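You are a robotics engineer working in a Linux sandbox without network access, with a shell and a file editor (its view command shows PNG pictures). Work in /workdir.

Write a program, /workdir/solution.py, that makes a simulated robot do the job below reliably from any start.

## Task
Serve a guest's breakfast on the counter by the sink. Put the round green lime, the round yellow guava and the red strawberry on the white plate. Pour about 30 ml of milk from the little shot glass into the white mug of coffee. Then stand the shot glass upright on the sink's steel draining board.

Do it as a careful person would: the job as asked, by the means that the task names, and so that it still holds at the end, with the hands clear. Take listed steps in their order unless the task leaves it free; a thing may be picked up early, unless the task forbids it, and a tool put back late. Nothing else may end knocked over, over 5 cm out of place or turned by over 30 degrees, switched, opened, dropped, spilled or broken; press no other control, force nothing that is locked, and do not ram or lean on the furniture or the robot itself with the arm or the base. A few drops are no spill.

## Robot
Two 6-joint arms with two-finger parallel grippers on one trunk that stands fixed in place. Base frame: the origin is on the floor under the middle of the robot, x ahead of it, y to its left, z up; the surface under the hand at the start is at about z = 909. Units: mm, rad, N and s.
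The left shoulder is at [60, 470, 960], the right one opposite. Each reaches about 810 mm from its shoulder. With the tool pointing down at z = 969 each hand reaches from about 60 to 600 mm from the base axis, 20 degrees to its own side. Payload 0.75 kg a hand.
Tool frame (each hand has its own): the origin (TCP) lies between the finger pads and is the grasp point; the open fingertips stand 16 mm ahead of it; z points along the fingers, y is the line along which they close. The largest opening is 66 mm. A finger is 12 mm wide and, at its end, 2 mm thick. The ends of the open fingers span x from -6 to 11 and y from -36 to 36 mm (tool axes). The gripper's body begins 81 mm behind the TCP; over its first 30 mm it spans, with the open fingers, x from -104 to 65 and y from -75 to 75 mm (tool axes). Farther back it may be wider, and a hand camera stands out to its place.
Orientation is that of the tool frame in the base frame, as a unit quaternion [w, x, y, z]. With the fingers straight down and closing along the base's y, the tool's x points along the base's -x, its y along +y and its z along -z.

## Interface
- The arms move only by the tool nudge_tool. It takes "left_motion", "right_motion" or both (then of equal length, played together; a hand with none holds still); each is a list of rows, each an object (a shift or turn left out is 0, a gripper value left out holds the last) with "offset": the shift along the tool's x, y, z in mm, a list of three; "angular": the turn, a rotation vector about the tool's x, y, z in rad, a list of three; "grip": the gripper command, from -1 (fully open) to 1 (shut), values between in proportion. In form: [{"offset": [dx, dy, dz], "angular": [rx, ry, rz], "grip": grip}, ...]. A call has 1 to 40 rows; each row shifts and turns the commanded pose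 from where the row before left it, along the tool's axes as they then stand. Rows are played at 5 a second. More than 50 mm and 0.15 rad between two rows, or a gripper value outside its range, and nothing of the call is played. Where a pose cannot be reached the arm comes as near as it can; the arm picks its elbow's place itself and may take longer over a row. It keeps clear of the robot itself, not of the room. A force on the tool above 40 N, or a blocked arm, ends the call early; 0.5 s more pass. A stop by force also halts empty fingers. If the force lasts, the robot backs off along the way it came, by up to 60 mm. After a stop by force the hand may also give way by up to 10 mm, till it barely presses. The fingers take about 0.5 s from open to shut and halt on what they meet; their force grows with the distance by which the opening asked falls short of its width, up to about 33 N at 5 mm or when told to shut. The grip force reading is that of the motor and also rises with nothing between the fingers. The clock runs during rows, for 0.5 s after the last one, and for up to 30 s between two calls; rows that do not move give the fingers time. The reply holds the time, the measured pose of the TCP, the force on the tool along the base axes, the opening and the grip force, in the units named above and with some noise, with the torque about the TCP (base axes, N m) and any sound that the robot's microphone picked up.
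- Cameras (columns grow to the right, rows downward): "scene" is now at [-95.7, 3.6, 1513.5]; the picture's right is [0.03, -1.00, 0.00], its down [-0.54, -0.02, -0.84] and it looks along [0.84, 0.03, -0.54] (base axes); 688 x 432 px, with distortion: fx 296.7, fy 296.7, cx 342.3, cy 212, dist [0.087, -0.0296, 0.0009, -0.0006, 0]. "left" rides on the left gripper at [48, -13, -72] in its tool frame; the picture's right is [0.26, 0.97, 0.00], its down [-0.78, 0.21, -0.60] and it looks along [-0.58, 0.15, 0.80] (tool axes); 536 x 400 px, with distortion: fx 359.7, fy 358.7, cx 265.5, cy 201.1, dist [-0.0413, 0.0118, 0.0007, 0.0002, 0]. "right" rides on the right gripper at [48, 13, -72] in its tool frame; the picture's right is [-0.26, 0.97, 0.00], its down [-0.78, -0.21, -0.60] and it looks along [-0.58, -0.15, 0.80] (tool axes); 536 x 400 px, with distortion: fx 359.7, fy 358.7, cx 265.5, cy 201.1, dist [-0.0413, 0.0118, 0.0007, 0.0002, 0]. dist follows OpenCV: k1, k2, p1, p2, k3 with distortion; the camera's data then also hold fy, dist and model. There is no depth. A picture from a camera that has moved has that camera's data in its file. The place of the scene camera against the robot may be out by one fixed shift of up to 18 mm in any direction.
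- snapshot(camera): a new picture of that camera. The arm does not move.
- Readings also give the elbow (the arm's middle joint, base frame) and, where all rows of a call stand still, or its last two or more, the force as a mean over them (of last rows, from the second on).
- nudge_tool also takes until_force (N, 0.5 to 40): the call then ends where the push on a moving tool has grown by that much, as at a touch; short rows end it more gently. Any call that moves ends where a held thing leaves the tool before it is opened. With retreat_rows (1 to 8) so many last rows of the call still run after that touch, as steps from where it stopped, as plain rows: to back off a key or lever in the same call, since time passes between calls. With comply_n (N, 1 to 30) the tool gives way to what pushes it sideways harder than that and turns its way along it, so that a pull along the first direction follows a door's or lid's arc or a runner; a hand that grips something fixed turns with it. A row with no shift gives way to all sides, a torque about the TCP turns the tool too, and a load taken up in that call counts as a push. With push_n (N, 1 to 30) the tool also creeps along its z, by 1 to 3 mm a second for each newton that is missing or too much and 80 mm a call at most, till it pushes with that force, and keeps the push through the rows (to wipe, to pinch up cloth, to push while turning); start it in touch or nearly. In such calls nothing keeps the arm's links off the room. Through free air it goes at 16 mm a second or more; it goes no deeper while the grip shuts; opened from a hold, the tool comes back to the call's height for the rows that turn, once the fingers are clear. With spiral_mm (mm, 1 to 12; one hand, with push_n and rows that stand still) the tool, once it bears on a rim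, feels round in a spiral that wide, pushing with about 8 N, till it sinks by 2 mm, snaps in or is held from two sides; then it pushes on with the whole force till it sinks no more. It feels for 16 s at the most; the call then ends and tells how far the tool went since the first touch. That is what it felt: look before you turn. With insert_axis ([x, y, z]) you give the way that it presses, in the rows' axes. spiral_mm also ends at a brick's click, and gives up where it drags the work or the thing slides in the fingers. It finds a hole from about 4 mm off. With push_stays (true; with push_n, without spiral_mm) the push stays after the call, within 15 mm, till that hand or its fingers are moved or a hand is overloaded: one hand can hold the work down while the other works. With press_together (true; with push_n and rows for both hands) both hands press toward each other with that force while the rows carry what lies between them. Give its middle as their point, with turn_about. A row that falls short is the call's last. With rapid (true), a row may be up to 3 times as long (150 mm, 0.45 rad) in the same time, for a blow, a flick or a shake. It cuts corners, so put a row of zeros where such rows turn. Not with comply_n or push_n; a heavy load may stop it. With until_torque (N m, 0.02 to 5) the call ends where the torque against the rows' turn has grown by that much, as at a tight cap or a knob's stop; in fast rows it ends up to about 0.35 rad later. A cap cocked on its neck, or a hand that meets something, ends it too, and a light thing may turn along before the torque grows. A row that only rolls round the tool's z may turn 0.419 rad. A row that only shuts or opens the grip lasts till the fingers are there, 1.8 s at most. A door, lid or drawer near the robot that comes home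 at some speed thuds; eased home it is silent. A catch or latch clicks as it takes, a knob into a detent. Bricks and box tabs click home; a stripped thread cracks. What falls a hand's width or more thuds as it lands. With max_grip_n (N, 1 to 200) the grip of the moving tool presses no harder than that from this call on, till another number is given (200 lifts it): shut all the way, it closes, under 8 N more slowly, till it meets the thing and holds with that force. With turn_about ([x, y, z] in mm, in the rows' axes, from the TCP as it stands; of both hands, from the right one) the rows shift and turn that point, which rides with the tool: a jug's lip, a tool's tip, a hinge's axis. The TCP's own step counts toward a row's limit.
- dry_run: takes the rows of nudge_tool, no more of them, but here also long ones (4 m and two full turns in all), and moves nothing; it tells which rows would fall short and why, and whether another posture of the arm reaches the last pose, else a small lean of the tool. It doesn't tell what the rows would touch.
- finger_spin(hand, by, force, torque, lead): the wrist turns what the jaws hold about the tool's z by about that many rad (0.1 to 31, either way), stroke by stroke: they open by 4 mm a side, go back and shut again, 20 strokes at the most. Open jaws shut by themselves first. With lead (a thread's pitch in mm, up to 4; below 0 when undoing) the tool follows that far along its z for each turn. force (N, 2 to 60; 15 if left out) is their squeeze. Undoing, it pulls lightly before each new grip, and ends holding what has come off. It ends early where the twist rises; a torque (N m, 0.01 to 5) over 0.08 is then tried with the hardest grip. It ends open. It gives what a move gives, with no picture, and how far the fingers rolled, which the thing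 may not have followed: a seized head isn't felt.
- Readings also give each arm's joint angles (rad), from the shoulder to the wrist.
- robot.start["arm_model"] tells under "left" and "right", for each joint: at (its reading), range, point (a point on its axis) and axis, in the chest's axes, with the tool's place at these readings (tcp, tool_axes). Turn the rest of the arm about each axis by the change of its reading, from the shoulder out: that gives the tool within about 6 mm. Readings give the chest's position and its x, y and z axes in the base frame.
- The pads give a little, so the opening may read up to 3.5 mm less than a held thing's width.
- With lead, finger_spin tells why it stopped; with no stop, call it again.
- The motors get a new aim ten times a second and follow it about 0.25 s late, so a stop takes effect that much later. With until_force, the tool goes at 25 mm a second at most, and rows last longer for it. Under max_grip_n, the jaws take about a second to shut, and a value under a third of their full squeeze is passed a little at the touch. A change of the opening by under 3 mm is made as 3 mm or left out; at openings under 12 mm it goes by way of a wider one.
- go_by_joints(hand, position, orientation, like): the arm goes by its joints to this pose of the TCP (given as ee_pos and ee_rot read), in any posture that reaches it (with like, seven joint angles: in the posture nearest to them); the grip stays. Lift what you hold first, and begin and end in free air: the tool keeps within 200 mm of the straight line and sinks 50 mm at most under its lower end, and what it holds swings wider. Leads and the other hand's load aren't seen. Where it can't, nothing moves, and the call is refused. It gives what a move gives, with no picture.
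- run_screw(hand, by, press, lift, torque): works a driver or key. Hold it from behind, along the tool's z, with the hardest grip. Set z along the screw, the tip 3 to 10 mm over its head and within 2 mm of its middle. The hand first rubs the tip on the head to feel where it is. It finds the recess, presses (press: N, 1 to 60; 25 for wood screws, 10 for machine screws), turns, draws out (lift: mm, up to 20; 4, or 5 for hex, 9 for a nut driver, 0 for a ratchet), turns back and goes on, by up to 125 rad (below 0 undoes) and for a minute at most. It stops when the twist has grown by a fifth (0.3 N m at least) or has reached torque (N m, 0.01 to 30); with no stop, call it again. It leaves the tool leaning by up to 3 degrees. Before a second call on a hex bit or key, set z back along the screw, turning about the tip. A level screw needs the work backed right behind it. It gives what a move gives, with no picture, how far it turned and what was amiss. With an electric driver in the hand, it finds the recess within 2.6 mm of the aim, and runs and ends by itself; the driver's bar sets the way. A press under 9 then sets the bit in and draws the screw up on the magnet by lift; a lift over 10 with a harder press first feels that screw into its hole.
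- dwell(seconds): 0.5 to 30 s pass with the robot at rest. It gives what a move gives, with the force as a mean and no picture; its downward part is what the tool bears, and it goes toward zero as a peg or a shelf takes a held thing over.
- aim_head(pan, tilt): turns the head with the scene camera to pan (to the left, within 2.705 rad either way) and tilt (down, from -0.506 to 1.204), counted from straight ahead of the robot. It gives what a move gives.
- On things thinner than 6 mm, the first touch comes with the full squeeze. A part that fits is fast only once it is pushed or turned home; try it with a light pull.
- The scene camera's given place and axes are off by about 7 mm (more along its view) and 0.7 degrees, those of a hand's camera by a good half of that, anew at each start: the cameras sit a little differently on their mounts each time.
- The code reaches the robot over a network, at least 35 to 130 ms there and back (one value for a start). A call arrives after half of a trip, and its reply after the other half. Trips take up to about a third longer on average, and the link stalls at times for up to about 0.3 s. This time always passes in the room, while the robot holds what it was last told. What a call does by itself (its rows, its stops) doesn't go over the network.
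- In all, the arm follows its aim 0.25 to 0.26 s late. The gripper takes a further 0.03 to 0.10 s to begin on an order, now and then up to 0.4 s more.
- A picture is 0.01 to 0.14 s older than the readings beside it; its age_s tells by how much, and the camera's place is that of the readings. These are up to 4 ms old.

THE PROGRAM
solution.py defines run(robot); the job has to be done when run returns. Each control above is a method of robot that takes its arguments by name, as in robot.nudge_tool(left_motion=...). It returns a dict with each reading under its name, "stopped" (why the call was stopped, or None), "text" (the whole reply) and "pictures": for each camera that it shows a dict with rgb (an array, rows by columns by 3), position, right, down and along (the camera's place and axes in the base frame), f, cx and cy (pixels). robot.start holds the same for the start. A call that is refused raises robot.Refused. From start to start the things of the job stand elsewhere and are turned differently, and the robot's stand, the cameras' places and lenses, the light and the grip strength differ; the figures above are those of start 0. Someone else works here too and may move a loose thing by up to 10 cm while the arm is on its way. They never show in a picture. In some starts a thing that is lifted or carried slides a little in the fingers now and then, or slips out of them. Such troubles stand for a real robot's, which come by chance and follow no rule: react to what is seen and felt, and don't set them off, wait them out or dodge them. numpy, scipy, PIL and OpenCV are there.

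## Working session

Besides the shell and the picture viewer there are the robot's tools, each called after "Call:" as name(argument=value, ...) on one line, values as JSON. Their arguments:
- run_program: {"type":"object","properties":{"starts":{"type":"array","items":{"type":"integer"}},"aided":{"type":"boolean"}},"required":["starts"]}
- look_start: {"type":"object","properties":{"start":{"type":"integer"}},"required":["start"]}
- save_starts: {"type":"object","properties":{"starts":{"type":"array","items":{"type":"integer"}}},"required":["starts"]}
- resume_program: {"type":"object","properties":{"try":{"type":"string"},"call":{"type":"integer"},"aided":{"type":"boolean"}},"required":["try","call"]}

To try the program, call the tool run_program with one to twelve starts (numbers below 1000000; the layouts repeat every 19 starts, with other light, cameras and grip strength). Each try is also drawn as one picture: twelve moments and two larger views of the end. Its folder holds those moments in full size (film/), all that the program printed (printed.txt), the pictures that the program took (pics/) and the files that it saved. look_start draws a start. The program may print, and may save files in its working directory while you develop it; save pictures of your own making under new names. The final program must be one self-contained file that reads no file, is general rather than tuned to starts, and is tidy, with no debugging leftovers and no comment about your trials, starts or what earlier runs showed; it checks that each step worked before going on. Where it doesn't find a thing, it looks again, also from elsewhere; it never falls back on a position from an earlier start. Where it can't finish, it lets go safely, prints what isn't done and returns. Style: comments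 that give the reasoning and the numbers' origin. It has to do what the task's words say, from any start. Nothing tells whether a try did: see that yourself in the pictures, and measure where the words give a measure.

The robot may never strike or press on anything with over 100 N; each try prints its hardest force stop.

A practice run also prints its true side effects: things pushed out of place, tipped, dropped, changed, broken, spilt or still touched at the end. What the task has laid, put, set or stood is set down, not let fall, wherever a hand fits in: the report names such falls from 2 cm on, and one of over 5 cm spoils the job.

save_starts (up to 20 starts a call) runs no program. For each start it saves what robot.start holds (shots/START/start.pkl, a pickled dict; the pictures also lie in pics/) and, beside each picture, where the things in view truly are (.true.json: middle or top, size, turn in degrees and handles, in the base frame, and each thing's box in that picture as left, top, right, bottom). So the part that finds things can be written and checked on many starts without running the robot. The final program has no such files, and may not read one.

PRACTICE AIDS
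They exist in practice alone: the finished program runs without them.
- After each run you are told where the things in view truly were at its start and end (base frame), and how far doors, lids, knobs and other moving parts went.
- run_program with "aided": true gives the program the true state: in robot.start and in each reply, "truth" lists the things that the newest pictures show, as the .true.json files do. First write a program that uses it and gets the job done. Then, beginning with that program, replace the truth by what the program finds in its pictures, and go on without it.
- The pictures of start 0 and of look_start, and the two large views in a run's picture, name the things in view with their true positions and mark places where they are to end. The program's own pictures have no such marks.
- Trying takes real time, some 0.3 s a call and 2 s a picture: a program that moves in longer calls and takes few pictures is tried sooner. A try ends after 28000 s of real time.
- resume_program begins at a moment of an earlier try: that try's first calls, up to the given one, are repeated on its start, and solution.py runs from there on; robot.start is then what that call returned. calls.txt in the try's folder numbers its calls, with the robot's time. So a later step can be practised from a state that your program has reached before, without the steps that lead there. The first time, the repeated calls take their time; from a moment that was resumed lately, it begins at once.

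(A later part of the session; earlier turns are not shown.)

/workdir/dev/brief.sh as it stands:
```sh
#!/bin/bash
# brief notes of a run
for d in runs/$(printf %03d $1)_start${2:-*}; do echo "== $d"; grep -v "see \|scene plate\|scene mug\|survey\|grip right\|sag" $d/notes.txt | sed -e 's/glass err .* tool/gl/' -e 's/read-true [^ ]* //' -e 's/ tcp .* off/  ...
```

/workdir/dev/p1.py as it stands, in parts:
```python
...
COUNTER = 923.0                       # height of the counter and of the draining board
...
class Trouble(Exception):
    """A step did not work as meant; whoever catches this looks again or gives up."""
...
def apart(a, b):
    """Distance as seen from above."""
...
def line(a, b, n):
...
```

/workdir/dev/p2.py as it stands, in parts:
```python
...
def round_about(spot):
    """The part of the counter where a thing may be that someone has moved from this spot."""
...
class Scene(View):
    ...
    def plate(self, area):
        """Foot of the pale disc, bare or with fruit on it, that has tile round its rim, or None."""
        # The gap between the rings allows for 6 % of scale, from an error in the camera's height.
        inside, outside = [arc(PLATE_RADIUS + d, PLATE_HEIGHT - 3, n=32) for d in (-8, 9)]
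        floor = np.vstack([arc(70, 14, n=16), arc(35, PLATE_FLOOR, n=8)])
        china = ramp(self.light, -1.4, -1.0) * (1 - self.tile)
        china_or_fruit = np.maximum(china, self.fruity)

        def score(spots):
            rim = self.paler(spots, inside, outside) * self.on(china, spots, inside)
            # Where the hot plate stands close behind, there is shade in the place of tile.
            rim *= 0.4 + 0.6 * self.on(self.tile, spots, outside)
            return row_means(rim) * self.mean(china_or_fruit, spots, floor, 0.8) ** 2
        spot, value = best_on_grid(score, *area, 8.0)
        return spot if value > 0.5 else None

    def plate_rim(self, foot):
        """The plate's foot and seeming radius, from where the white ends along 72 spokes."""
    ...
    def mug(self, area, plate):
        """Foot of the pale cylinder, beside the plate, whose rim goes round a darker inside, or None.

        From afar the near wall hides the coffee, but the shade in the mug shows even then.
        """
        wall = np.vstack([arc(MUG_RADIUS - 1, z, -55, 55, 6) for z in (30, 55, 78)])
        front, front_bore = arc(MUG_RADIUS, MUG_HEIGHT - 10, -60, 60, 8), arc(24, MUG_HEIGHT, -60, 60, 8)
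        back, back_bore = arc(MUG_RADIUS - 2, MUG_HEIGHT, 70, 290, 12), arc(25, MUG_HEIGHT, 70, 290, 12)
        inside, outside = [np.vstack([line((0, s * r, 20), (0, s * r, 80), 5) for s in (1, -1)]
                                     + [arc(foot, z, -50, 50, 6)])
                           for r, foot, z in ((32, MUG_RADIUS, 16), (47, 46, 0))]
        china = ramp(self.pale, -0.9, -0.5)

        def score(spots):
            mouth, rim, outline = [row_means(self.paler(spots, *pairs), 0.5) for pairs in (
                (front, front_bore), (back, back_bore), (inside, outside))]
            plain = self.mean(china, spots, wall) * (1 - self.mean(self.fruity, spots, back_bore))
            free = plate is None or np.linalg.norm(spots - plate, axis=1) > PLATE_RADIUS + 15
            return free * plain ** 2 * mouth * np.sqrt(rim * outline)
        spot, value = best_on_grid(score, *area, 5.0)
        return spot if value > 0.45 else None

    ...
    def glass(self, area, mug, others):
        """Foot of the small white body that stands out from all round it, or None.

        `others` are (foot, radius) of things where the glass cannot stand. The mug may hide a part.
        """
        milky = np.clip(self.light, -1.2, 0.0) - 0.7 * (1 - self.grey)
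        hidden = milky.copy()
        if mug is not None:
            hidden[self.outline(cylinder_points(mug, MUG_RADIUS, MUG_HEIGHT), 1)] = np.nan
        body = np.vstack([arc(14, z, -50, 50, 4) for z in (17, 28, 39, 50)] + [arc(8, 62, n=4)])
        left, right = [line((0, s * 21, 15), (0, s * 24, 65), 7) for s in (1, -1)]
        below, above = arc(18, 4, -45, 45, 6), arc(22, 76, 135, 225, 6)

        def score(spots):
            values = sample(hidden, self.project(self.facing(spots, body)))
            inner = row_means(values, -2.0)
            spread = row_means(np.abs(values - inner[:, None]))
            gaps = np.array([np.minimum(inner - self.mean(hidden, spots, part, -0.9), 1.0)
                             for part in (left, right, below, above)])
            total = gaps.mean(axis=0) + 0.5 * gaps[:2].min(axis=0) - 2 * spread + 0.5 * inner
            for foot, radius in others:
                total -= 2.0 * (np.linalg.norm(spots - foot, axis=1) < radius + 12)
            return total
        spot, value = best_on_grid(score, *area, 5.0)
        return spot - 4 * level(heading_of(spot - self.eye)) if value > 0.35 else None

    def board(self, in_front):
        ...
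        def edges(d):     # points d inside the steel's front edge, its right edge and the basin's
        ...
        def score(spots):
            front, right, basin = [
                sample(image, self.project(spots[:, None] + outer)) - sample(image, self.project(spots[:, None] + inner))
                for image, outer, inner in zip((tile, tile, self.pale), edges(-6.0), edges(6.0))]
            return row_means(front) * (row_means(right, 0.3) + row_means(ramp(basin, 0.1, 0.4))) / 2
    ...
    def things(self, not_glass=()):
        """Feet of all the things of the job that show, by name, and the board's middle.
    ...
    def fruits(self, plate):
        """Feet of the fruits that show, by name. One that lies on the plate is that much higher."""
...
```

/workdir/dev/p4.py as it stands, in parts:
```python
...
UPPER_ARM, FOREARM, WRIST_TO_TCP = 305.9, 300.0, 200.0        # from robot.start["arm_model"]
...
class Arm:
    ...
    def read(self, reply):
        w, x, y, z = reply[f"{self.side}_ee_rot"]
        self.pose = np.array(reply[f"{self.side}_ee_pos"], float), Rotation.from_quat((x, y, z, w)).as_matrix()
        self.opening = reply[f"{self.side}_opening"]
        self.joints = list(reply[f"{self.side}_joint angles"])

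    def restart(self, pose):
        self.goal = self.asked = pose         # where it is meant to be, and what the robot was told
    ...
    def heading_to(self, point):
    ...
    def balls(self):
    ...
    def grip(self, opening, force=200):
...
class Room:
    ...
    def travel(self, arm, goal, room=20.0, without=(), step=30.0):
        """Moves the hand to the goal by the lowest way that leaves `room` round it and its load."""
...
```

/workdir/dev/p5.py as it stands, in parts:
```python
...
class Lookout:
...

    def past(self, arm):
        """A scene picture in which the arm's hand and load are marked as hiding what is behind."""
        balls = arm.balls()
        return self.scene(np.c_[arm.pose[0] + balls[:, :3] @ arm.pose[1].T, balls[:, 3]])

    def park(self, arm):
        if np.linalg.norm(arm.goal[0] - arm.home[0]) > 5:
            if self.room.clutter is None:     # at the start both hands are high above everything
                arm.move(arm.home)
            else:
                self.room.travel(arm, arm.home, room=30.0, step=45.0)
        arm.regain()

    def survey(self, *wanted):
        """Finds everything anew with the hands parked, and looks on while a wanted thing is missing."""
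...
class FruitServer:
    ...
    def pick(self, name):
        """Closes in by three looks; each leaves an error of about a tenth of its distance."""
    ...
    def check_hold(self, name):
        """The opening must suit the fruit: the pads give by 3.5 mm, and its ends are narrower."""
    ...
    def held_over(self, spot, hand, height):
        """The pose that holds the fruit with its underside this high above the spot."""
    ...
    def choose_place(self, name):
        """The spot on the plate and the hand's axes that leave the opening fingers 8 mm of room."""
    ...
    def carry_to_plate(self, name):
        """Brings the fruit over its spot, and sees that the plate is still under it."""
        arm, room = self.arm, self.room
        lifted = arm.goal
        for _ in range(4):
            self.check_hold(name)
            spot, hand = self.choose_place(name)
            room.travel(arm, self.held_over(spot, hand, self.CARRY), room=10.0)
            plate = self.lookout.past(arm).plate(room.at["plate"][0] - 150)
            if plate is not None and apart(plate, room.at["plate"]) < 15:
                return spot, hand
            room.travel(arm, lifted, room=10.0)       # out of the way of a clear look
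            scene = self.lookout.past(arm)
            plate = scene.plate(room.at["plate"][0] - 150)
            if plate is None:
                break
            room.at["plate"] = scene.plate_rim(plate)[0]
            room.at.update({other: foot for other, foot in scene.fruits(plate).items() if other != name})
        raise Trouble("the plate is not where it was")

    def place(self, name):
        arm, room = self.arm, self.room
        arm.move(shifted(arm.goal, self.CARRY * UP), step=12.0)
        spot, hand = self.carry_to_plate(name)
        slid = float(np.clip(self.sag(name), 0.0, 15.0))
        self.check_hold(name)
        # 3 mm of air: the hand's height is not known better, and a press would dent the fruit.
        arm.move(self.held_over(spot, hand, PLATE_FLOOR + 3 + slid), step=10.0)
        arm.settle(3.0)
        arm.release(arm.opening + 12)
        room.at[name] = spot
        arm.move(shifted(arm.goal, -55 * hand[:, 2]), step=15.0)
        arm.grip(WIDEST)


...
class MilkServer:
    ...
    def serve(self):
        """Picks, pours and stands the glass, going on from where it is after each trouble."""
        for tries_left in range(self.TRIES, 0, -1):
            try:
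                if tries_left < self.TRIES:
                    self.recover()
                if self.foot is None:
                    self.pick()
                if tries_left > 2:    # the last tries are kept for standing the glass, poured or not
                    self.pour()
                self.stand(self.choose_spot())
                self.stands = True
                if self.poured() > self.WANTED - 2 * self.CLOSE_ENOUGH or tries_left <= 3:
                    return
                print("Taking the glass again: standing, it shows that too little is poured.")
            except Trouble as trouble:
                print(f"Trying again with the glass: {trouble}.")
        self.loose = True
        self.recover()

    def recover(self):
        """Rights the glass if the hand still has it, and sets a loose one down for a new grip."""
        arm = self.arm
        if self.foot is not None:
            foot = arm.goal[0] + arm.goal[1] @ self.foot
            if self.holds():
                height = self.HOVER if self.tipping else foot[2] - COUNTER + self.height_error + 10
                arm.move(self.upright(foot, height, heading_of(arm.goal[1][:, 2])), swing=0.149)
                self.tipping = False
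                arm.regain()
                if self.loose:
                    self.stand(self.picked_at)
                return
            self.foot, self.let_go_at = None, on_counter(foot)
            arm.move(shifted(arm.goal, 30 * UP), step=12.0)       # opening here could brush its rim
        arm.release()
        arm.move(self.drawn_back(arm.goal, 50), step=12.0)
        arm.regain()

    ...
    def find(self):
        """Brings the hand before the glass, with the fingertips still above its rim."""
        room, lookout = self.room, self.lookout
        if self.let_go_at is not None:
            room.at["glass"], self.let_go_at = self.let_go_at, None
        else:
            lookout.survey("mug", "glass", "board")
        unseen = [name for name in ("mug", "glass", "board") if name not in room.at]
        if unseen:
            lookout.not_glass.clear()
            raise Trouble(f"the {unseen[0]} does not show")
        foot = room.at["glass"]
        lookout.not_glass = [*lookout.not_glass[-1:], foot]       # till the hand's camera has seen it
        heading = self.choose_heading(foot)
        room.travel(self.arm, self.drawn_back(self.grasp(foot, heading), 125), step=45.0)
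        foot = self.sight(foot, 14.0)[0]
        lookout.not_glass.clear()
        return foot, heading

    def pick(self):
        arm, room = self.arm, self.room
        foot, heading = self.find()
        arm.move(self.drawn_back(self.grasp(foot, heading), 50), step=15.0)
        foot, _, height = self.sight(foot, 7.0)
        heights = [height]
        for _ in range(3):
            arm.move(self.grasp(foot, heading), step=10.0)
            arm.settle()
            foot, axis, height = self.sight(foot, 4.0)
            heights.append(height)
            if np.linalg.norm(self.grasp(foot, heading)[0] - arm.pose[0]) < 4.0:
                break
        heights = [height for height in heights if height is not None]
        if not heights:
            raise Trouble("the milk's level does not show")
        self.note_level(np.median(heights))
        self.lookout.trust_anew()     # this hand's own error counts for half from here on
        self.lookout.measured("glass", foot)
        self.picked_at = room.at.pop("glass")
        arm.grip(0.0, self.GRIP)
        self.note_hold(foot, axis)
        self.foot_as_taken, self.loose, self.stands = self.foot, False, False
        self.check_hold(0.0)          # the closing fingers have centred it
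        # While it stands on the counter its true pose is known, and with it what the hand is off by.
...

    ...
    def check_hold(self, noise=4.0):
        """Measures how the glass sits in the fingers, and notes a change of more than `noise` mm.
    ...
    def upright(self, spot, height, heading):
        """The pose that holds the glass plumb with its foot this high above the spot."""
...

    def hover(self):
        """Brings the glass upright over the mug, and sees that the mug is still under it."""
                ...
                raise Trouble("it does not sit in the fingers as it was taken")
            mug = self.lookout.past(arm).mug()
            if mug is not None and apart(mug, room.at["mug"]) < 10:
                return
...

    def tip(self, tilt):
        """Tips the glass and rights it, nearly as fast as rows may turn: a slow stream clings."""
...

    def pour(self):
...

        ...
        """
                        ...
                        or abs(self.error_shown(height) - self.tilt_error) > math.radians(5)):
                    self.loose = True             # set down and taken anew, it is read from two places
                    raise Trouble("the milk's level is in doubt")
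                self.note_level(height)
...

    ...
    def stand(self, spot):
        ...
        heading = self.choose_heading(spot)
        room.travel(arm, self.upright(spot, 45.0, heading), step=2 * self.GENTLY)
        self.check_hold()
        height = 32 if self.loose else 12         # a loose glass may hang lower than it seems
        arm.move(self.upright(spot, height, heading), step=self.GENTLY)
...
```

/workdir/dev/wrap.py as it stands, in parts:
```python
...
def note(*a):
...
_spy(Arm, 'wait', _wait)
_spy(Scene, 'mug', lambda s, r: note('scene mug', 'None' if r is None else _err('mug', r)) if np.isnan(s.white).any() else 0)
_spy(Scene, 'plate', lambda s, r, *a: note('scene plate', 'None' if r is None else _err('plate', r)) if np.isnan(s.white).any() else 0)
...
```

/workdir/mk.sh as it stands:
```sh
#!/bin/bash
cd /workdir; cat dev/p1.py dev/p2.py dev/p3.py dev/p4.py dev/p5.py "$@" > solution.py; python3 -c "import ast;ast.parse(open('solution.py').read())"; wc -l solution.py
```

```bash
cd /workdir && python3 - <<'E'
def edit(path):
    global s,P; P=path; s=open(path).read()
def save(): open(P,'w').write(s)
def rep(a,b,new):
    global s
    i=s.index(a); j=s.index(b,i); s=s[:i]+new+s[j:]
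def sub(a,b):
    global s
    assert s.count(a)==1,(a,s.count(a)); s=s.replace(a,b)
edit('dev/p2.py')
sub("value > 0.45 else","value > 0.5 else")
sub("self.eye)) if value > 0.35 else None","self.eye)) if value > 0.6 else None")
sub("edges(-6.0), edges(6.0))]","edges(-8.0), edges(8.0))]")
save()
edit('dev/p4.py')
sub('''        self.joints = list(reply[f"{self.side}_joint angles"])
''','''        self.joints = list(reply[f"{self.side}_joint angles"])
        self.elbow = np.array(reply[f"{self.side}_elbow"], float)
''')
save()
edit('dev/p5.py')
rep("    def past(self, arm):","    def park(",'''    def past(self, arm):
        """A scene picture in which the forearm, the hand and its load are marked as hiding things."""
        (tcp, hand), balls = arm.pose, arm.balls()
        forearm = np.c_[line(tcp - WRIST_TO_TCP * hand[:, 2], arm.elbow, 9), np.full(9, 32.0)]
        return self.scene(np.vstack([np.c_[tcp + balls[:, :3] @ hand.T, balls[:, 3]], forearm]))

''')
rep("        lifted = arm.goal\n","    def place(",'''        lifted = arm.goal
        for looks in range(4):
            self.check_hold(name)
            spot, hand = self.choose_place(name)
            room.travel(arm, self.held_over(spot, hand, self.CARRY), room=10.0)
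            plate = self.lookout.past(arm).plate(round_about(room.at["plate"]))
            # A plate that was just seen from aside and does not show now is right under the hand.
            if looks > 0 if plate is None else apart(plate, room.at["plate"]) < 15:
                return spot, hand
            room.travel(arm, lifted, room=10.0)       # out of the way of a clear look
            scene = self.lookout.past(arm)
            plate = scene.plate(round_about(room.at["plate"]))
            if plate is None:
                break
            room.at["plate"] = scene.plate_rim(plate)[0]
            room.at.update({other: foot for other, foot in scene.fruits(plate).items() if other != name})
        raise Trouble("the plate is not where it was")

''')
sub('''                if self.foot is None:
                    self.pick()
''','''                self.pick()
''')
sub('''        self.loose = True
        self.recover()
''','''        self.recover()
''')
sub('"""Picks, pours and stands the glass, going on from where it is after each trouble."""','"""Picks, pours and stands the glass. After a trouble it begins with a new look and grip."""')
sub('"""Rights the glass if the hand still has it, and sets a loose one down for a new grip."""','"""Empties the hand: a glass that it still has is righted and set down where it was taken."""')
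sub('''                if self.loose:
                    self.stand(self.picked_at)
''','''                self.stand(self.picked_at)
''')
rep("        if self.let_go_at is not None:\n","        unseen = [",'''        if self.let_go_at is None:
            lookout.survey("mug", "glass", "board")
        else:                         # nearly empty, it would hardly show from afar
            lookout.survey("mug", "board")
            room.at["glass"], self.let_go_at = self.let_go_at, None
''')
rep("            mug = self.lookout.past(arm).mug()\n            if mug is not None","    def tip(",'''            mug = self.see_mug()
            if mug is not None and apart(mug, room.at["mug"]) < 10:
                return
            if mug is None:           # out of the way of a clear look
                aside = self.upright(room.at["board"], self.HOVER, arm.heading_to(room.at["board"]))
                room.travel(arm, aside, room=15.0, step=self.GENTLY)
                mug = self.see_mug()
            if mug is None:
                break
            room.at["mug"], self.style = mug, None
        raise Trouble("the mug is not where it was")

''')
sub("    def hover(self):",'''    def see_mug(self):
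        return self.lookout.past(self.arm).mug(round_about(self.room.at["mug"]), self.room.at.get("plate"))

    def hover(self):''')
sub('''                    self.loose = True             # set down and taken anew, it is read from two places
''','')
sub('''        room.travel(arm, self.upright(spot, 45.0, heading), step=2 * self.GENTLY)
        self.check_hold()
''','''        # Across first and then straight down, which clears the mug even if it has just been moved.
        height = (arm.goal[0] + arm.goal[1] @ self.foot)[2] - COUNTER + self.height_error
        for height in (max(height, 45.0), 45.0):
            room.travel(arm, self.upright(spot, height, heading), step=2 * self.GENTLY)
        self.check_hold()
''')
sub("        self.picked_at = room.at.pop(\"glass\")\n","        self.picked_at, self.style = room.at.pop(\"glass\"), None\n")
save()
edit('dev/wrap.py')
sub("lambda s, r: note('scene mug'","lambda s, r, *a: note('scene mug'")
save()
E
./mk.sh dev/wrap.py; grep -n "self.dark\|\.dark" dev/p*.py; export OMP_NUM_THREADS=1 OPENBLAS_NUM_THREADS=1; python3 dev/tmargin.py | tail -7; dev/brief.sh 21 '3[2357]' | grep -v "gl \["
```

```text
1644 solution.py
-- board
0.21 21.36:83p true 0.64 false 0.43 [12. 27.] at [428. -36.]
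0.32 s118 true 1.00 false 0.68 [-4.  7.] at [318. 144.]
0.34 7.9:4p true 0.65 false 0.31 [20.  3.] at [353. 434.]
0.35 s161 true 0.65 false 0.30 [8. 1.] at [344. 437.]
0.37 s9 true 0.65 false 0.28 [19.  1.] at [355. 432.]
parked 151 true [0.62 0.64 0.83 1.  ] s150 false [0.3  0.36 0.62 0.68] s118 err [7.7 3.9] [9.2 9.8]
== runs/021_start32
 88 grip left 0 35.2 off [1.3,-1.0,0.2] F [-9.0,5.0,0.0]
102 LIP along 5.0 across 2.5 up 27.2 tilt read 74.8 true 78
104 tip -37.4 1 5.0 tilt 74.3 mug err [-0.4,-0.4]
114 grip left 43 43.0 off [1.6,-0.2,2.0] F [1.0,-2.0,0.0]
120 PRINT Breakfast is served, with 32 ml of milk in the coffee.
== runs/021_start33
 88 grip left 0 33.8 off [0.0,-1.4,-0.9] F [-8.0,4.0,0.0]
 97 LIP along 3.3 across 6.7 up 27.7 tilt read 75.5 true 75
 99 tip -39.6 1 5.0 tilt 74.2 mug err [-1.2,-6.7]
108 grip left 42 41.6 off [0.2,0.2,0.8] F [1.0,-1.0,1.0]
114 PRINT Breakfast is served, with 30 ml of milk in the coffee.
== runs/021_start35
109 grip left 0 35.4 off [2.2,-0.8,0.0] F [-16.0,5.0,0.0]
120 LIP along -0.6 across -4.4 up 26.9 tilt read 73.9 true 72
122 tip -40.9 1 5.0 tilt 74.1 mug err [1.8,-0.5]
130 LIP along 0.3 across -5.5 up 23.4 tilt read 78.4 true 76
132 tip -40.9 1 5.0 tilt 78.6 mug err [1.8,-0.5]
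140 grip left 41 41.1 off [-0.1,0.6,-3.0] F [0.0,0.0,6.0]
146 PRINT Breakfast is served, with 30 ml of milk in the coffee.
== runs/021_start37
 73 grip left 0 33.7 off [1.2,-0.7,0.7] F [-2.0,3.0,2.0]
 83 LIP along -1.7 across 3.5 up 28.8 tilt read 75.3 true 73
 85 tip -45.1 1 5.0 tilt 74.2 mug err [4.6,-3.0]
 94 LIP along -2.8 across 3.8 up 26.3 tilt read 78.6 true 76
 96 tip -45.1 1 5.0 tilt 77.2 mug err [4.6,-3.0]
107 grip left 41 41.5 off [1.3,0.7,4.9] F [-0.0,2.0,-1.0]
113 PRINT Breakfast is served, with 31 ml of milk in the coffee.
```

Call:
run_program(starts=[36,38,39,40,41,42,43,44], aided=true)

```text
start 36: the program ran to its end; ended at 172 s after 143 calls; force stops 0; side effects: shot tipped; shot is still touched; picture: runs/025_start36/film.png
truly, at the start (base frame, mm): strawberry middle [556.0, -436.0, 937.0], turned -57.0 degrees; side plate top [531.0, -60.0, 931.0], turned 180.0 degrees; guava middle [568.0, -276.0, 946.0], turned 44.0 degrees; lime middle [490.0, -340.0, 944.0], turned 161.0 degrees; shot glass middle [500.0, 100.0, 963.0], turned -8.0 degrees; coffee mug middle [554.0, 215.0, 967.0], turned 92.0 degrees; draining board top [610.0, 335.0, 923.0], turned -90.0 degrees; sponge middle [550.0, -590.0, 939.0]; large plate dial middle [672.0, -365.0, 974.0], turned to 0.0 degrees (shut 0.0, open 240.0); hot plate plug middle [680.0, -546.0, 940.0], turned 104.0 degrees
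truly, at the end (base frame, mm): strawberry middle [508.0, -78.0, 947.0], turned 27.0 degrees; side plate top [531.0, -60.0, 931.0], turned 179.0 degrees; guava middle [547.0, -67.0, 953.0], turned 70.0 degrees; lime middle [508.0, -32.0, 952.0], turned 92.0 degrees; shot glass middle [297.0, 468.0, 1151.0], turned -25.0 degrees; coffee mug middle [554.0, 215.0, 967.0], turned 92.0 degrees; draining board top [610.0, 335.0, 923.0], turned -90.0 degrees; sponge middle [550.0, -590.0, 939.0]; large plate dial middle [672.0, -365.0, 974.0], turned to 0.0 degrees (shut 0.0, open 240.0); hot plate plug middle [680.0, -546.0, 940.0], turned 104.0 degrees
truly, parts that move: large plate dial turns from 0 (shut) to 240 (open) degrees: 0 at the start, 0 to 0 on the way, 0 at the end; small plate dial turns from 0 (shut) to 240 (open) degrees: 0 at the start, 0 to 0 on the way, 0 at the end; coffee maker lid turns from 0 (shut) to 88 (open) degrees: -0 at the start, -0 to -0 on the way, -0 at the end
Trying again with the glass: it does not sit in the fingers as it was taken.
Trying again with the glass: the left hand has no free way.
Trying again with the glass: the left hand has no free way.
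Trying again with the glass: the left hand has no free way.
Trying again with the glass: the left hand has no free way.
Trying again with the glass: the left hand has no free way.
Trying again with the glass: the left hand has no free way.
Trying again with the glass: the left hand has no free way.
Giving up a step: the left hand has no free way.
Not done: the glass is not seen standing on the draining board.

start 38: the program ran to its end; ended at 134 s after 114 calls; force stops 0; side effects: none; picture: runs/025_start38/film.png
truly, at the start (base frame, mm): strawberry middle [334.0, -424.0, 937.0], turned -126.0 degrees; side plate top [390.0, -150.0, 931.0], turned -90.0 degrees; guava middle [405.0, -453.0, 946.0], turned -74.0 degrees; lime middle [399.0, -297.0, 944.0], turned 75.0 degrees; shot glass middle [426.0, 158.0, 963.0], turned 91.0 degrees; coffee mug middle [468.0, 18.0, 967.0], turned -170.0 degrees; draining board top [460.0, 285.0, 923.0], turned -90.0 degrees; side plate middle [390.0, -150.0, 935.0], turned -90.0 degrees; small plate dial middle [522.0, -205.0, 974.0], turned to 0.0 degrees (shut 0.0, open 240.0); lid middle [555.0, 197.0, 1158.0], turned -115.0 degrees; water bottle middle [555.0, 197.0, 1043.0], turned -115.0 degrees; large plate dial middle [522.0, -415.0, 974.0], turned to 0.0 degrees (shut 0.0, open 240.0); lid middle [562.0, 122.0, 1158.0], turned -85.0 degrees; tap spout middle [737.0, 546.0, 1097.0], turned to 0.0 degrees (shut -60.0, open 45.0)
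truly, at the end (base frame, mm): strawberry middle [366.0, -166.0, 945.0], turned 180.0 degrees; side plate top [390.0, -150.0, 931.0], turned -90.0 degrees; guava middle [423.0, -164.0, 954.0], turned -66.0 degrees; lime middle [393.0, -110.0, 952.0], turned 81.0 degrees; shot glass middle [468.0, 289.0, 963.0], turned 108.0 degrees; coffee mug middle [468.0, 18.0, 967.0], turned -170.0 degrees; draining board top [460.0, 285.0, 923.0], turned -90.0 degrees; large plate dial middle [522.0, -415.0, 974.0], turned to 0.0 degrees (shut 0.0, open 240.0); sponge middle [400.0, -640.0, 939.0]; hot plate plug middle [530.0, -597.0, 940.0], turned 104.0 degrees; lid middle [555.0, 197.0, 1158.0], turned -115.0 degrees; small plate dial middle [522.0, -205.0, 974.0], turned to 0.0 degrees (shut 0.0, open 240.0); water bottle middle [555.0, 197.0, 1043.0], turned -115.0 degrees; side plate middle [390.0, -150.0, 935.0], turned -90.0 degrees; hot plate middle [640.0, -300.0, 957.0], turned -90.0 degrees; lid middle [562.0, 122.0, 1158.0], turned -85.0 degrees
truly, parts that move: small plate dial turns from 0 (shut) to 240 (open) degrees: 0 at the start, 0 to 0 on the way, 0 at the end; large plate dial turns from 0 (shut) to 240 (open) degrees: 0 at the start, 0 to 0 on the way, 0 at the end; tap spout turns from -60 (shut) to 45 (open) degrees: 0 at the start, 0 to 0 on the way, 0 at the end; coffee maker lid turns from 0 (shut) to 88 (open) degrees: -0 at the start, -0 to -0 on the way, -0 at the end
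Breakfast is served, with 28 ml of milk in the coffee.

start 39: the program ran to its end; ended at 138 s after 115 calls; force stops 0; side effects: none; picture: runs/025_start39/film.png
truly, at the start (base frame, mm): strawberry middle [291.0, -517.0, 937.0], turned -151.0 degrees; side plate top [340.0, -150.0, 931.0], turned -90.0 degrees; guava middle [395.0, -362.0, 946.0], turned -22.0 degrees; lime middle [307.0, -292.0, 944.0], turned 113.0 degrees; shot glass middle [405.0, 150.0, 963.0], turned -86.0 degrees; coffee mug middle [386.0, 38.0, 967.0], turned 29.0 degrees; draining board top [410.0, 285.0, 923.0], turned -90.0 degrees; side plate middle [340.0, -150.0, 935.0], turned -90.0 degrees; small plate dial middle [472.0, -205.0, 974.0], turned to 0.0 degrees (shut 0.0, open 240.0); lid middle [505.0, 197.0, 1158.0], turned -115.0 degrees; water bottle middle [505.0, 197.0, 1043.0], turned -115.0 degrees; large plate dial middle [472.0, -415.0, 974.0], turned to 0.0 degrees (shut 0.0, open 240.0); tap spout middle [687.0, 546.0, 1097.0], turned to 0.0 degrees (shut -60.0, open 45.0); lid middle [512.0, 122.0, 1158.0], turned -85.0 degrees; hot plate middle [590.0, -300.0, 957.0], turned -90.0 degrees; water bottle middle [512.0, 122.0, 1043.0], turned -85.0 degrees
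truly, at the end (base frame, mm): strawberry middle [317.0, -166.0, 945.0], turned -178.0 degrees; side plate top [340.0, -150.0, 931.0], turned -90.0 degrees; guava middle [361.0, -173.0, 954.0], turned 51.0 degrees; lime middle [338.0, -121.0, 952.0], turned 115.0 degrees; shot glass middle [422.0, 283.0, 963.0], turned -69.0 degrees; coffee mug middle [386.0, 38.0, 967.0], turned 29.0 degrees; draining board top [410.0, 285.0, 923.0], turned -90.0 degrees; large plate dial middle [472.0, -415.0, 974.0], turned to 0.0 degrees (shut 0.0, open 240.0); sponge middle [350.0, -640.0, 939.0]; hot plate plug middle [480.0, -597.0, 940.0], turned 104.0 degrees; lid middle [505.0, 197.0, 1158.0], turned -115.0 degrees; small plate dial middle [472.0, -205.0, 974.0], turned to 0.0 degrees (shut 0.0, open 240.0); water bottle middle [505.0, 197.0, 1043.0], turned -115.0 degrees; side plate middle [340.0, -150.0, 935.0], turned -90.0 degrees; hot plate middle [590.0, -300.0, 957.0], turned -90.0 degrees; tap spout middle [687.0, 546.0, 1097.0], turned to 0.0 degrees (shut -60.0, open 45.0)
truly, parts that move: small plate dial turns from 0 (shut) to 240 (open) degrees: 0 at the start, 0 to 0 on the way, 0 at the end; large plate dial turns from 0 (shut) to 240 (open) degrees: 0 at the start, 0 to 0 on the way, 0 at the end; tap spout turns from -60 (shut) to 45 (open) degrees: 0 at the start, 0 to 0 on the way, 0 at the end; coffee maker lid turns from 0 (shut) to 88 (open) degrees: -0 at the start, -0 to -0 on the way, -0 at the end
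Breakfast is served, with 32 ml of milk in the coffee.

start 40: the program ran to its end; ended at 145 s after 118 calls; force stops 0; side effects: none; picture: runs/025_start40/film.png
truly, at the start (base frame, mm): strawberry middle [358.0, -430.0, 937.0], turned 17.0 degrees; side plate top [390.0, -150.0, 931.0], turned -90.0 degrees; guava middle [452.0, -381.0, 946.0], turned 106.0 degrees; lime middle [336.0, -358.0, 944.0], turned -40.0 degrees; shot glass middle [320.0, 84.0, 963.0], turned 0.0 degrees; coffee mug middle [443.0, 50.0, 967.0], turned 104.0 degrees; draining board top [460.0, 285.0, 923.0], turned -90.0 degrees; side plate middle [390.0, -150.0, 935.0], turned -90.0 degrees; large plate dial middle [522.0, -415.0, 974.0], turned to 0.0 degrees (shut 0.0, open 240.0); small plate dial middle [522.0, -205.0, 974.0], turned to 0.0 degrees (shut 0.0, open 240.0); lid middle [555.0, 197.0, 1158.0], turned -115.0 degrees; water bottle middle [555.0, 197.0, 1043.0], turned -115.0 degrees; lid middle [562.0, 122.0, 1158.0], turned -85.0 degrees; hot plate middle [640.0, -300.0, 957.0], turned -90.0 degrees; tap spout middle [737.0, 546.0, 1097.0], turned to 0.0 degrees (shut -60.0, open 45.0); sponge middle [400.0, -640.0, 939.0]
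truly, at the end (base frame, mm): strawberry middle [363.0, -157.0, 945.0], turned -2.0 degrees; side plate top [390.0, -150.0, 931.0], turned -90.0 degrees; guava middle [406.0, -181.0, 954.0], turned 106.0 degrees; lime middle [402.0, -115.0, 952.0], turned -30.0 degrees; shot glass middle [454.0, 289.0, 963.0], turned 31.0 degrees; coffee mug middle [443.0, 50.0, 967.0], turned 104.0 degrees; draining board top [460.0, 285.0, 923.0], turned -90.0 degrees; large plate dial middle [522.0, -415.0, 974.0], turned to 0.0 degrees (shut 0.0, open 240.0); sponge middle [400.0, -640.0, 939.0]; hot plate plug middle [530.0, -596.0, 940.0], turned 104.0 degrees; lid middle [555.0, 197.0, 1158.0], turned -115.0 degrees; small plate dial middle [522.0, -205.0, 974.0], turned to 0.0 degrees (shut 0.0, open 240.0); water bottle middle [555.0, 197.0, 1043.0], turned -115.0 degrees; side plate middle [390.0, -150.0, 935.0], turned -90.0 degrees; lid middle [562.0, 122.0, 1158.0], turned -85.0 degrees; hot plate middle [640.0, -300.0, 957.0], turned -90.0 degrees
truly, parts that move: large plate dial turns from 0 (shut) to 240 (open) degrees: 0 at the start, 0 to 0 on the way, 0 at the end; small plate dial turns from 0 (shut) to 240 (open) degrees: 0 at the start, 0 to 0 on the way, 0 at the end; tap spout turns from -60 (shut) to 45 (open) degrees: 0 at the start, 0 to 0 on the way, 0 at the end; coffee maker lid turns from 0 (shut) to 88 (open) degrees: -0 at the start, -0 to -0 on the way, -0 at the end
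Breakfast is served, with 31 ml of milk in the coffee.

start 41: the program ran to its end; ended at 139 s after 115 calls; force stops 0; side effects: none; picture: runs/025_start41/film.png
truly, at the start (base frame, mm): strawberry middle [386.0, -267.0, 937.0], turned 33.0 degrees; side plate top [323.0, -124.0, 931.0], turned 177.0 degrees; guava middle [387.0, -401.0, 946.0], turned 71.0 degrees; lime middle [268.0, -285.0, 944.0], turned -88.0 degrees; shot glass middle [285.0, 178.0, 963.0], turned -169.0 degrees; coffee mug middle [410.0, 101.0, 967.0], turned 104.0 degrees; draining board top [410.0, 335.0, 923.0], turned -90.0 degrees; lid middle [505.0, 247.0, 1158.0], turned -115.0 degrees; side plate middle [323.0, -124.0, 935.0], turned 177.0 degrees; small plate dial middle [472.0, -155.0, 974.0], turned to 0.0 degrees (shut 0.0, open 240.0); water bottle middle [505.0, 247.0, 1043.0], turned -115.0 degrees; large plate dial middle [472.0, -365.0, 974.0], turned to 0.0 degrees (shut 0.0, open 240.0); lid middle [512.0, 172.0, 1158.0], turned -85.0 degrees; water bottle middle [512.0, 172.0, 1043.0], turned -85.0 degrees; hot plate middle [590.0, -250.0, 957.0], turned -90.0 degrees; tap spout middle [687.0, 596.0, 1097.0], turned to 0.0 degrees (shut -60.0, open 45.0)
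truly, at the end (base frame, mm): strawberry middle [299.0, -135.0, 945.0], turned 55.0 degrees; side plate top [323.0, -124.0, 931.0], turned 177.0 degrees; guava middle [347.0, -137.0, 954.0], turned 138.0 degrees; lime middle [315.0, -92.0, 952.0], turned -88.0 degrees; shot glass middle [395.0, 336.0, 963.0], turned -133.0 degrees; coffee mug middle [410.0, 101.0, 967.0], turned 104.0 degrees; draining board top [410.0, 335.0, 923.0], turned -90.0 degrees; sponge middle [350.0, -590.0, 939.0]; large plate dial middle [472.0, -365.0, 974.0], turned to 0.0 degrees (shut 0.0, open 240.0); hot plate plug middle [480.0, -547.0, 940.0], turned 104.0 degrees; lid middle [505.0, 247.0, 1158.0], turned -115.0 degrees; water bottle middle [505.0, 247.0, 1043.0], turned -115.0 degrees; lid middle [512.0, 172.0, 1158.0], turned -85.0 degrees; water bottle middle [512.0, 172.0, 1043.0], turned -85.0 degrees; small plate dial middle [472.0, -155.0, 974.0], turned to 0.0 degrees (shut 0.0, open 240.0); tap spout middle [687.0, 596.0, 1097.0], turned to 0.0 degrees (shut -60.0, open 45.0)
truly, parts that move: small plate dial turns from 0 (shut) to 240 (open) degrees: 0 at the start, 0 to 0 on the way, 0 at the end; large plate dial turns from 0 (shut) to 240 (open) degrees: 0 at the start, 0 to 0 on the way, 0 at the end; tap spout turns from -60 (shut) to 45 (open) degrees: 0 at the start, 0 to 0 on the way, 0 at the end; coffee maker lid turns from 0 (shut) to 88 (open) degrees: -0 at the start, -0 to -0 on the way, -0 at the end
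Breakfast is served, with 32 ml of milk in the coffee.

start 42: the program ran to its end; ended at 142 s after 112 calls; force stops 0; side effects: none; picture: runs/025_start42/film.png
truly, at the start (base frame, mm): strawberry middle [362.0, -557.0, 937.0], turned -91.0 degrees; side plate top [440.0, -200.0, 931.0], turned -90.0 degrees; guava middle [451.0, -359.0, 946.0], turned 97.0 degrees; lime middle [375.0, -372.0, 944.0], turned 173.0 degrees; shot glass middle [389.0, 77.0, 963.0], turned -12.0 degrees; coffee mug middle [432.0, -26.0, 967.0], turned -81.0 degrees; draining board top [510.0, 235.0, 923.0], turned -90.0 degrees; side plate middle [440.0, -200.0, 935.0], turned -90.0 degrees; small plate dial middle [572.0, -255.0, 974.0], turned to 0.0 degrees (shut 0.0, open 240.0); large plate dial middle [572.0, -465.0, 974.0], turned to 0.0 degrees (shut 0.0, open 240.0); lid middle [605.0, 147.0, 1158.0], turned -115.0 degrees
truly, at the end (base frame, mm): strawberry middle [412.0, -230.0, 946.0], turned -13.0 degrees; side plate top [440.0, -200.0, 931.0], turned -90.0 degrees; guava middle [468.0, -213.0, 954.0], turned 115.0 degrees; lime middle [433.0, -163.0, 952.0], turned -177.0 degrees; shot glass middle [504.0, 243.0, 963.0], turned 10.0 degrees; coffee mug middle [432.0, -26.0, 967.0], turned -81.0 degrees; draining board top [510.0, 235.0, 923.0], turned -90.0 degrees; large plate dial middle [572.0, -465.0, 974.0], turned to 0.0 degrees (shut 0.0, open 240.0); sponge middle [450.0, -690.0, 939.0]; side plate middle [440.0, -200.0, 935.0], turned -90.0 degrees; small plate dial middle [572.0, -255.0, 974.0], turned to 0.0 degrees (shut 0.0, open 240.0); hot plate plug middle [580.0, -647.0, 940.0], turned 104.0 degrees; lid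 middle [605.0, 147.0, 1158.0], turned -115.0 degrees
truly, parts that move: small plate dial turns from 0 (shut) to 240 (open) degrees: 0 at the start, 0 to 0 on the way, 0 at the end; large plate dial turns from 0 (shut) to 240 (open) degrees: 0 at the start, 0 to 0 on the way, 0 at the end; coffee maker lid turns from 0 (shut) to 88 (open) degrees: -0 at the start, -0 to -0 on the way, -0 at the end
Breakfast is served, with 32 ml of milk in the coffee.

start 43: the program ran to its end; ended at 128 s after 100 calls; force stops 0; side effects: none; picture: runs/025_start43/film.png
truly, at the start (base frame, mm): strawberry middle [302.0, -498.0, 937.0], turned -27.0 degrees; side plate top [340.0, -200.0, 931.0], turned -90.0 degrees; guava middle [365.0, -381.0, 946.0], turned -19.0 degrees; lime middle [387.0, -448.0, 944.0], turned 89.0 degrees; shot glass middle [361.0, 84.0, 963.0], turned -113.0 degrees; coffee mug middle [379.0, -19.0, 967.0], turned -23.0 degrees; draining board top [410.0, 235.0, 923.0], turned -90.0 degrees; small plate dial middle [472.0, -255.0, 974.0], turned to 0.0 degrees (shut 0.0, open 240.0); large plate dial middle [472.0, -465.0, 974.0], turned to 0.0 degrees (shut 0.0, open 240.0); side plate middle [340.0, -200.0, 935.0], turned -90.0 degrees; lid middle [505.0, 147.0, 1158.0], turned -115.0 degrees; tap spout middle [687.0, 496.0, 1097.0], turned to 0.0 degrees (shut -60.0, open 45.0); water bottle middle [505.0, 147.0, 1043.0], turned -115.0 degrees; hot plate middle [590.0, -350.0, 957.0], turned -90.0 degrees; sponge middle [350.0, -690.0, 939.0]; hot plate plug middle [480.0, -647.0, 940.0], turned 104.0 degrees
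truly, at the end (base frame, mm): strawberry middle [308.0, -194.0, 947.0], turned 32.0 degrees; side plate top [340.0, -200.0, 931.0], turned -90.0 degrees; guava middle [344.0, -228.0, 954.0], turned 49.0 degrees; lime middle [345.0, -171.0, 952.0], turned 71.0 degrees; shot glass middle [410.0, 232.0, 963.0], turned -99.0 degrees; coffee mug middle [379.0, -19.0, 967.0], turned -23.0 degrees; draining board top [410.0, 235.0, 923.0], turned -90.0 degrees; large plate dial middle [472.0, -465.0, 974.0], turned to 0.0 degrees (shut 0.0, open 240.0); sponge middle [350.0, -690.0, 939.0]; hot plate plug middle [480.0, -647.0, 940.0], turned 104.0 degrees; small plate dial middle [472.0, -255.0, 974.0], turned to 0.0 degrees (shut 0.0, open 240.0); side plate middle [340.0, -200.0, 935.0], turned -90.0 degrees; hot plate middle [590.0, -350.0, 957.0], turned -90.0 degrees; lid middle [505.0, 147.0, 1158.0], turned -115.0 degrees; tap spout middle [687.0, 496.0, 1097.0], turned to 0.0 degrees (shut -60.0, open 45.0); water bottle middle [505.0, 147.0, 1043.0], turned -115.0 degrees
truly, parts that move: small plate dial turns from 0 (shut) to 240 (open) degrees: 0 at the start, 0 to 0 on the way, 0 at the end; large plate dial turns from 0 (shut) to 240 (open) degrees: 0 at the start, 0 to 0 on the way, 0 at the end; tap spout turns from -60 (shut) to 45 (open) degrees: 0 at the start, 0 to 0 on the way, 0 at the end
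Breakfast is served, with 30 ml of milk in the coffee.

start 44: the program ran to its end; ended at 212 s after 181 calls; force stops 0; side effects: shot tipped; spilled 40 ml or g; shot was dropped, not set down; something was spilt; picture: runs/025_start44/film.png
truly, at the start (base frame, mm): strawberry middle [449.0, -466.0, 937.0], turned 76.0 degrees; side plate top [440.0, -200.0, 931.0], turned -90.0 degrees; guava middle [455.0, -370.0, 946.0], turned -88.0 degrees; lime middle [383.0, -389.0, 944.0], turned 27.0 degrees; shot glass middle [383.0, 10.0, 963.0], turned -47.0 degrees; coffee mug middle [511.0, -47.0, 967.0], turned 1.0 degrees; draining board top [510.0, 235.0, 923.0], turned -90.0 degrees; side plate middle [440.0, -200.0, 935.0], turned -90.0 degrees; small plate dial middle [572.0, -255.0, 974.0], turned to 0.0 degrees (shut 0.0, open 240.0); large plate dial middle [572.0, -465.0, 974.0], turned to 0.0 degrees (shut 0.0, open 240.0); lid middle [605.0, 147.0, 1158.0], turned -115.0 degrees
truly, at the end (base frame, mm): strawberry middle [422.0, -215.0, 945.0], turned 53.0 degrees; side plate top [440.0, -200.0, 931.0], turned -90.0 degrees; guava middle [469.0, -215.0, 954.0], turned -87.0 degrees; lime middle [433.0, -162.0, 952.0], turned 37.0 degrees; shot glass middle [365.0, 86.0, 940.0], turned -121.0 degrees; coffee mug middle [511.0, -47.0, 967.0], turned 1.0 degrees; draining board top [510.0, 235.0, 923.0], turned -90.0 degrees; large plate dial middle [572.0, -465.0, 974.0], turned to 0.0 degrees (shut 0.0, open 240.0); sponge middle [450.0, -690.0, 939.0]; side plate middle [440.0, -200.0, 935.0], turned -90.0 degrees; small plate dial middle [572.0, -255.0, 974.0], turned to 0.0 degrees (shut 0.0, open 240.0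); hot plate plug middle [580.0, -647.0, 940.0], turned 104.0 degrees; lid middle [605.0, 147.0, 1158.0], turned -115.0 degrees
truly, parts that move: small plate dial turns from 0 (shut) to 240 (open) degrees: 0 at the start, 0 to 0 on the way, 0 at the end; large plate dial turns from 0 (shut) to 240 (open) degrees: 0 at the start, 0 to 0 on the way, 0 at the end
Trying again with the glass: it does not sit in the fingers as it was taken.
Trying again with the glass: the left arm stopped: stopped in row 15 (left hand): the held thing left the tool; the commanded pose is now the measured one.
Trying again with the glass: it is not where it was.
Trying again with the glass: the glass does not show.
Trying again with the glass: the glass does not show.
Trying again with the glass: the glass does not show.
Trying again with the glass: the glass does not show.
Trying again with the glass: the glass does not show.
Not done: 0 ml of milk are poured, not 30; the glass is not seen standing on the draining board.
```

```bash
cd /workdir && W=170 dev/brief.sh 25 36; W=170 dev/brief.sh 25 44; grep -h "MOVED" runs/025*/notes.txt; sed -n 75,135p runs/025_start44/calls.txt | cut -c1-150
```

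```text
== runs/025_start36
 78 gl [-11.0,-5.2,157.9] axis [-0.3,-3.0] fit 0.67 tilt 0 level 69.5
 80 gl [18.8,2.2,85.1] axis [-0.7,-3.9] fit 0.57 tilt 0 level 69.5
 87 gl [33.2,-0.3,32.8] axis [-2.3,-4.2] fit 0.58 tilt 0 level 66.75
 94 gl [39.5,1.9,46.1] axis [-1.3,-4.1] fit 0.55 tilt 0 level 70.0
101 gl [34.8,-1.8,36.7] axis [-1.0,-3.5] fit 0.59 tilt 0 level 66.75
102 grip left 0 33.9 off [-0.3,1.8,-3.2] F [-7.0,10.0,0.0]
103 gl [30.6,1.8,35.1] axis [-3.0,-4.9] fit 0.59 tilt 1 level 67.75
105 gl [30.2,0.9,34.0] axis [-3.4,-3.4] fit 0.62 tilt 2 level 75.5
107 gl [28.1,-0.1,34.2] axis [-5.7,2.0] fit 0.63 tilt 5 level 74.5
111 LIP along -6.3 across -0.7 up 26.9 tilt read 79.1 true 74
113 tip -28.6 1 5.0 tilt 75.2 mug err [5.9,1.0]
114 gl [22.6,0.7,37.0] axis [-9.3,3.4] fit 0.62 tilt 7 level 34.5
117 gl [22.7,0.2,35.8] axis [-4.5,-1.2] fit 0.59 tilt 2 level 32.5
121 LIP along -1.4 across -2.8 up 25.5 tilt read 70.4 true 68
123 tip -28.6 1 5.0 tilt 78.6 mug err [5.9,1.0]
124 gl [21.0,0.4,41.5] axis [-7.0,0.4] fit 0.59 tilt 2 level 35.5
124 PRINT Trying again with the glass: it does not sit in the fingers as it was taken.
126 PRINT Trying again with the glass: the left hand has no free way.
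128 PRINT Trying again with the glass: the left hand has no free way.
130 PRINT Trying again with the glass: the left hand has no free way.
132 PRINT Trying again with the glass: the left hand has no free way.
134 PRINT Trying again with the glass: the left hand has no free way.
136 PRINT Trying again with the glass: the left hand has no free way.
138 PRINT Trying again with the glass: the left hand has no free way.
140 PRINT Giving up a step: the left hand has no free way.
143 PRINT Not done: the glass is not seen standing on the draining board.
== runs/025_start44
 73 gl [10.3,-3.6,162.3] axis [1.4,-1.4] fit 0.62 tilt 0 level 69.5
 75 gl [16.9,2.3,82.6] axis [-0.3,0.5] fit 0.59 tilt 0 level 69.25
 78 gl [34.3,1.2,38.4] axis [-0.3,-0.6] fit 0.65 tilt 0 level 69.75
 79 grip left 0 35.5 off [1.3,-0.3,-0.8] F [-7.0,11.0,0.0]
 80 gl [34.6,0.2,39.3] axis [-0.3,-0.8] fit 0.65 tilt 0 level 69.75
 82 gl [40.0,-0.7,43.5] axis [0.5,-1.0] fit 0.44 tilt 0
 82 gl [50.1,-0.3,44.1] axis [2.8,-3.8] fit 0.51 tilt 0 level 70.5
 82 PRINT Trying again with the glass: it does not sit in the fingers as it was taken.
 86 gl [46.6,-0.8,44.4] axis [-1.2,1.3] fit 0.47 tilt 4
 86 gl [53.8,-0.5,55.4] axis [-1.3,1.4] fit 0.51 tilt 4 level 70.75
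 99 grip left 44 43.7 off [-0.3,-1.3,0.3] F [-2.0,2.0,-1.0]
102 gl [36.1,-1.1,133.9] axis [0.8,-2.1] fit 0.55 tilt 0 level 69.75
107 gl [5.4,-5.0,169.7] axis [1.2,-0.9] fit 0.60 tilt 0 level 69.75
109 gl [17.7,4.1,83.3] axis [-1.9,0.9] fit 0.60 tilt 0 level 69.75
112 gl [34.5,0.1,38.5] axis [-0.4,-0.8] fit 0.66 tilt 0 level 69.75
113 grip left 0 33.5 off [2.1,-0.9,-0.6] F [-7.0,10.0,-1.0]
114 gl [35.0,0.7,38.3] axis [-0.4,-0.3] fit 0.60 tilt 0 level 69.75
116 gl [35.2,0.6,38.3] axis [0.1,-1.2] fit 0.63 tilt 1 level 70.25
117 TEXT stopped in row 15 (left hand): the held thing left the tool; the commanded pose is now the measured one heard: thud
117 PRINT Trying again with the glass: the left arm stopped: stopped in row 15 (left hand): the held thing left the tool; the commanded pose is now the measured one.
126 gl [-23.9,12.5,161.8] axis [-1.2,3.4] fit 0.41 tilt 89
126 PRINT Trying again with the glass: it is not where it was.
136 PRINT Trying again with the glass: the glass does not show.
146 PRINT Trying again with the glass: the glass does not show.
156 PRINT Trying again with the glass: the glass does not show.
166 PRINT Trying again with the glass: the glass does not show.
176 PRINT Trying again with the glass: the glass does not show.
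181 PRINT Not done: 0 ml of milk are poured, not 30; the glass is not seen standing on the draining board.
75 90.3 s snapshot
76 92.2 s nudge_tool
77 93.0 s nudge_tool
78 93.2 s snapshot
79 95.4 s nudge_tool
80 95.5 s snapshot
81 97.1 s nudge_tool
82 97.2 s snapshot
83 98.4 s nudge_tool
84 99.4 s nudge_tool
85 100.3 s nudge_tool
86 100.4 s snapshot
87 101.8 s nudge_tool
88 102.6 s nudge_tool
89 103.5 s nudge_tool
90 104.3 s nudge_tool
91 105.1 s nudge_tool
92 106.0 s nudge_tool
93 106.8 s nudge_tool
94 107.6 s nudge_tool
95 108.5 s nudge_tool
96 109.3 s nudge_tool
97 110.1 s nudge_tool
98 111.0 s nudge_tool
99 112.9 s nudge_tool
100 114.4 s nudge_tool
101 116.4 s nudge_tool
102 116.5 s snapshot
103 119.7 s nudge_tool
104 120.8 s aim_head
105 120.9 s snapshot
106 124.4 s nudge_tool
107 124.5 s snapshot
108 126.6 s nudge_tool
109 126.7 s snapshot
110 128.6 s nudge_tool
111 129.4 s nudge_tool
112 129.5 s snapshot
113 131.8 s nudge_tool
114 131.9 s snapshot
115 133.5 s nudge_tool
116 133.6 s snapshot
117 138.4 s nudge_tool
118 139.7 s nudge_tool
119 141.8 s nudge_tool
120 143.4 s nudge_tool
121 144.3 s go_by_joints
122 147.2 s nudge_tool
123 148.3 s aim_head
124 148.4 s snapshot
125 151.8 s nudge_tool
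126 151.9 s snapshot
127 153.0 s nudge_tool
128 154.6 s nudge_tool
129 157.2 s nudge_tool
130 158.4 s aim_head
131 158.5 s snapshot
132 160.4 s aim_head
133 160.5 s snapshot
134 162.4 s aim_head
135 162.6 s snapshot
```

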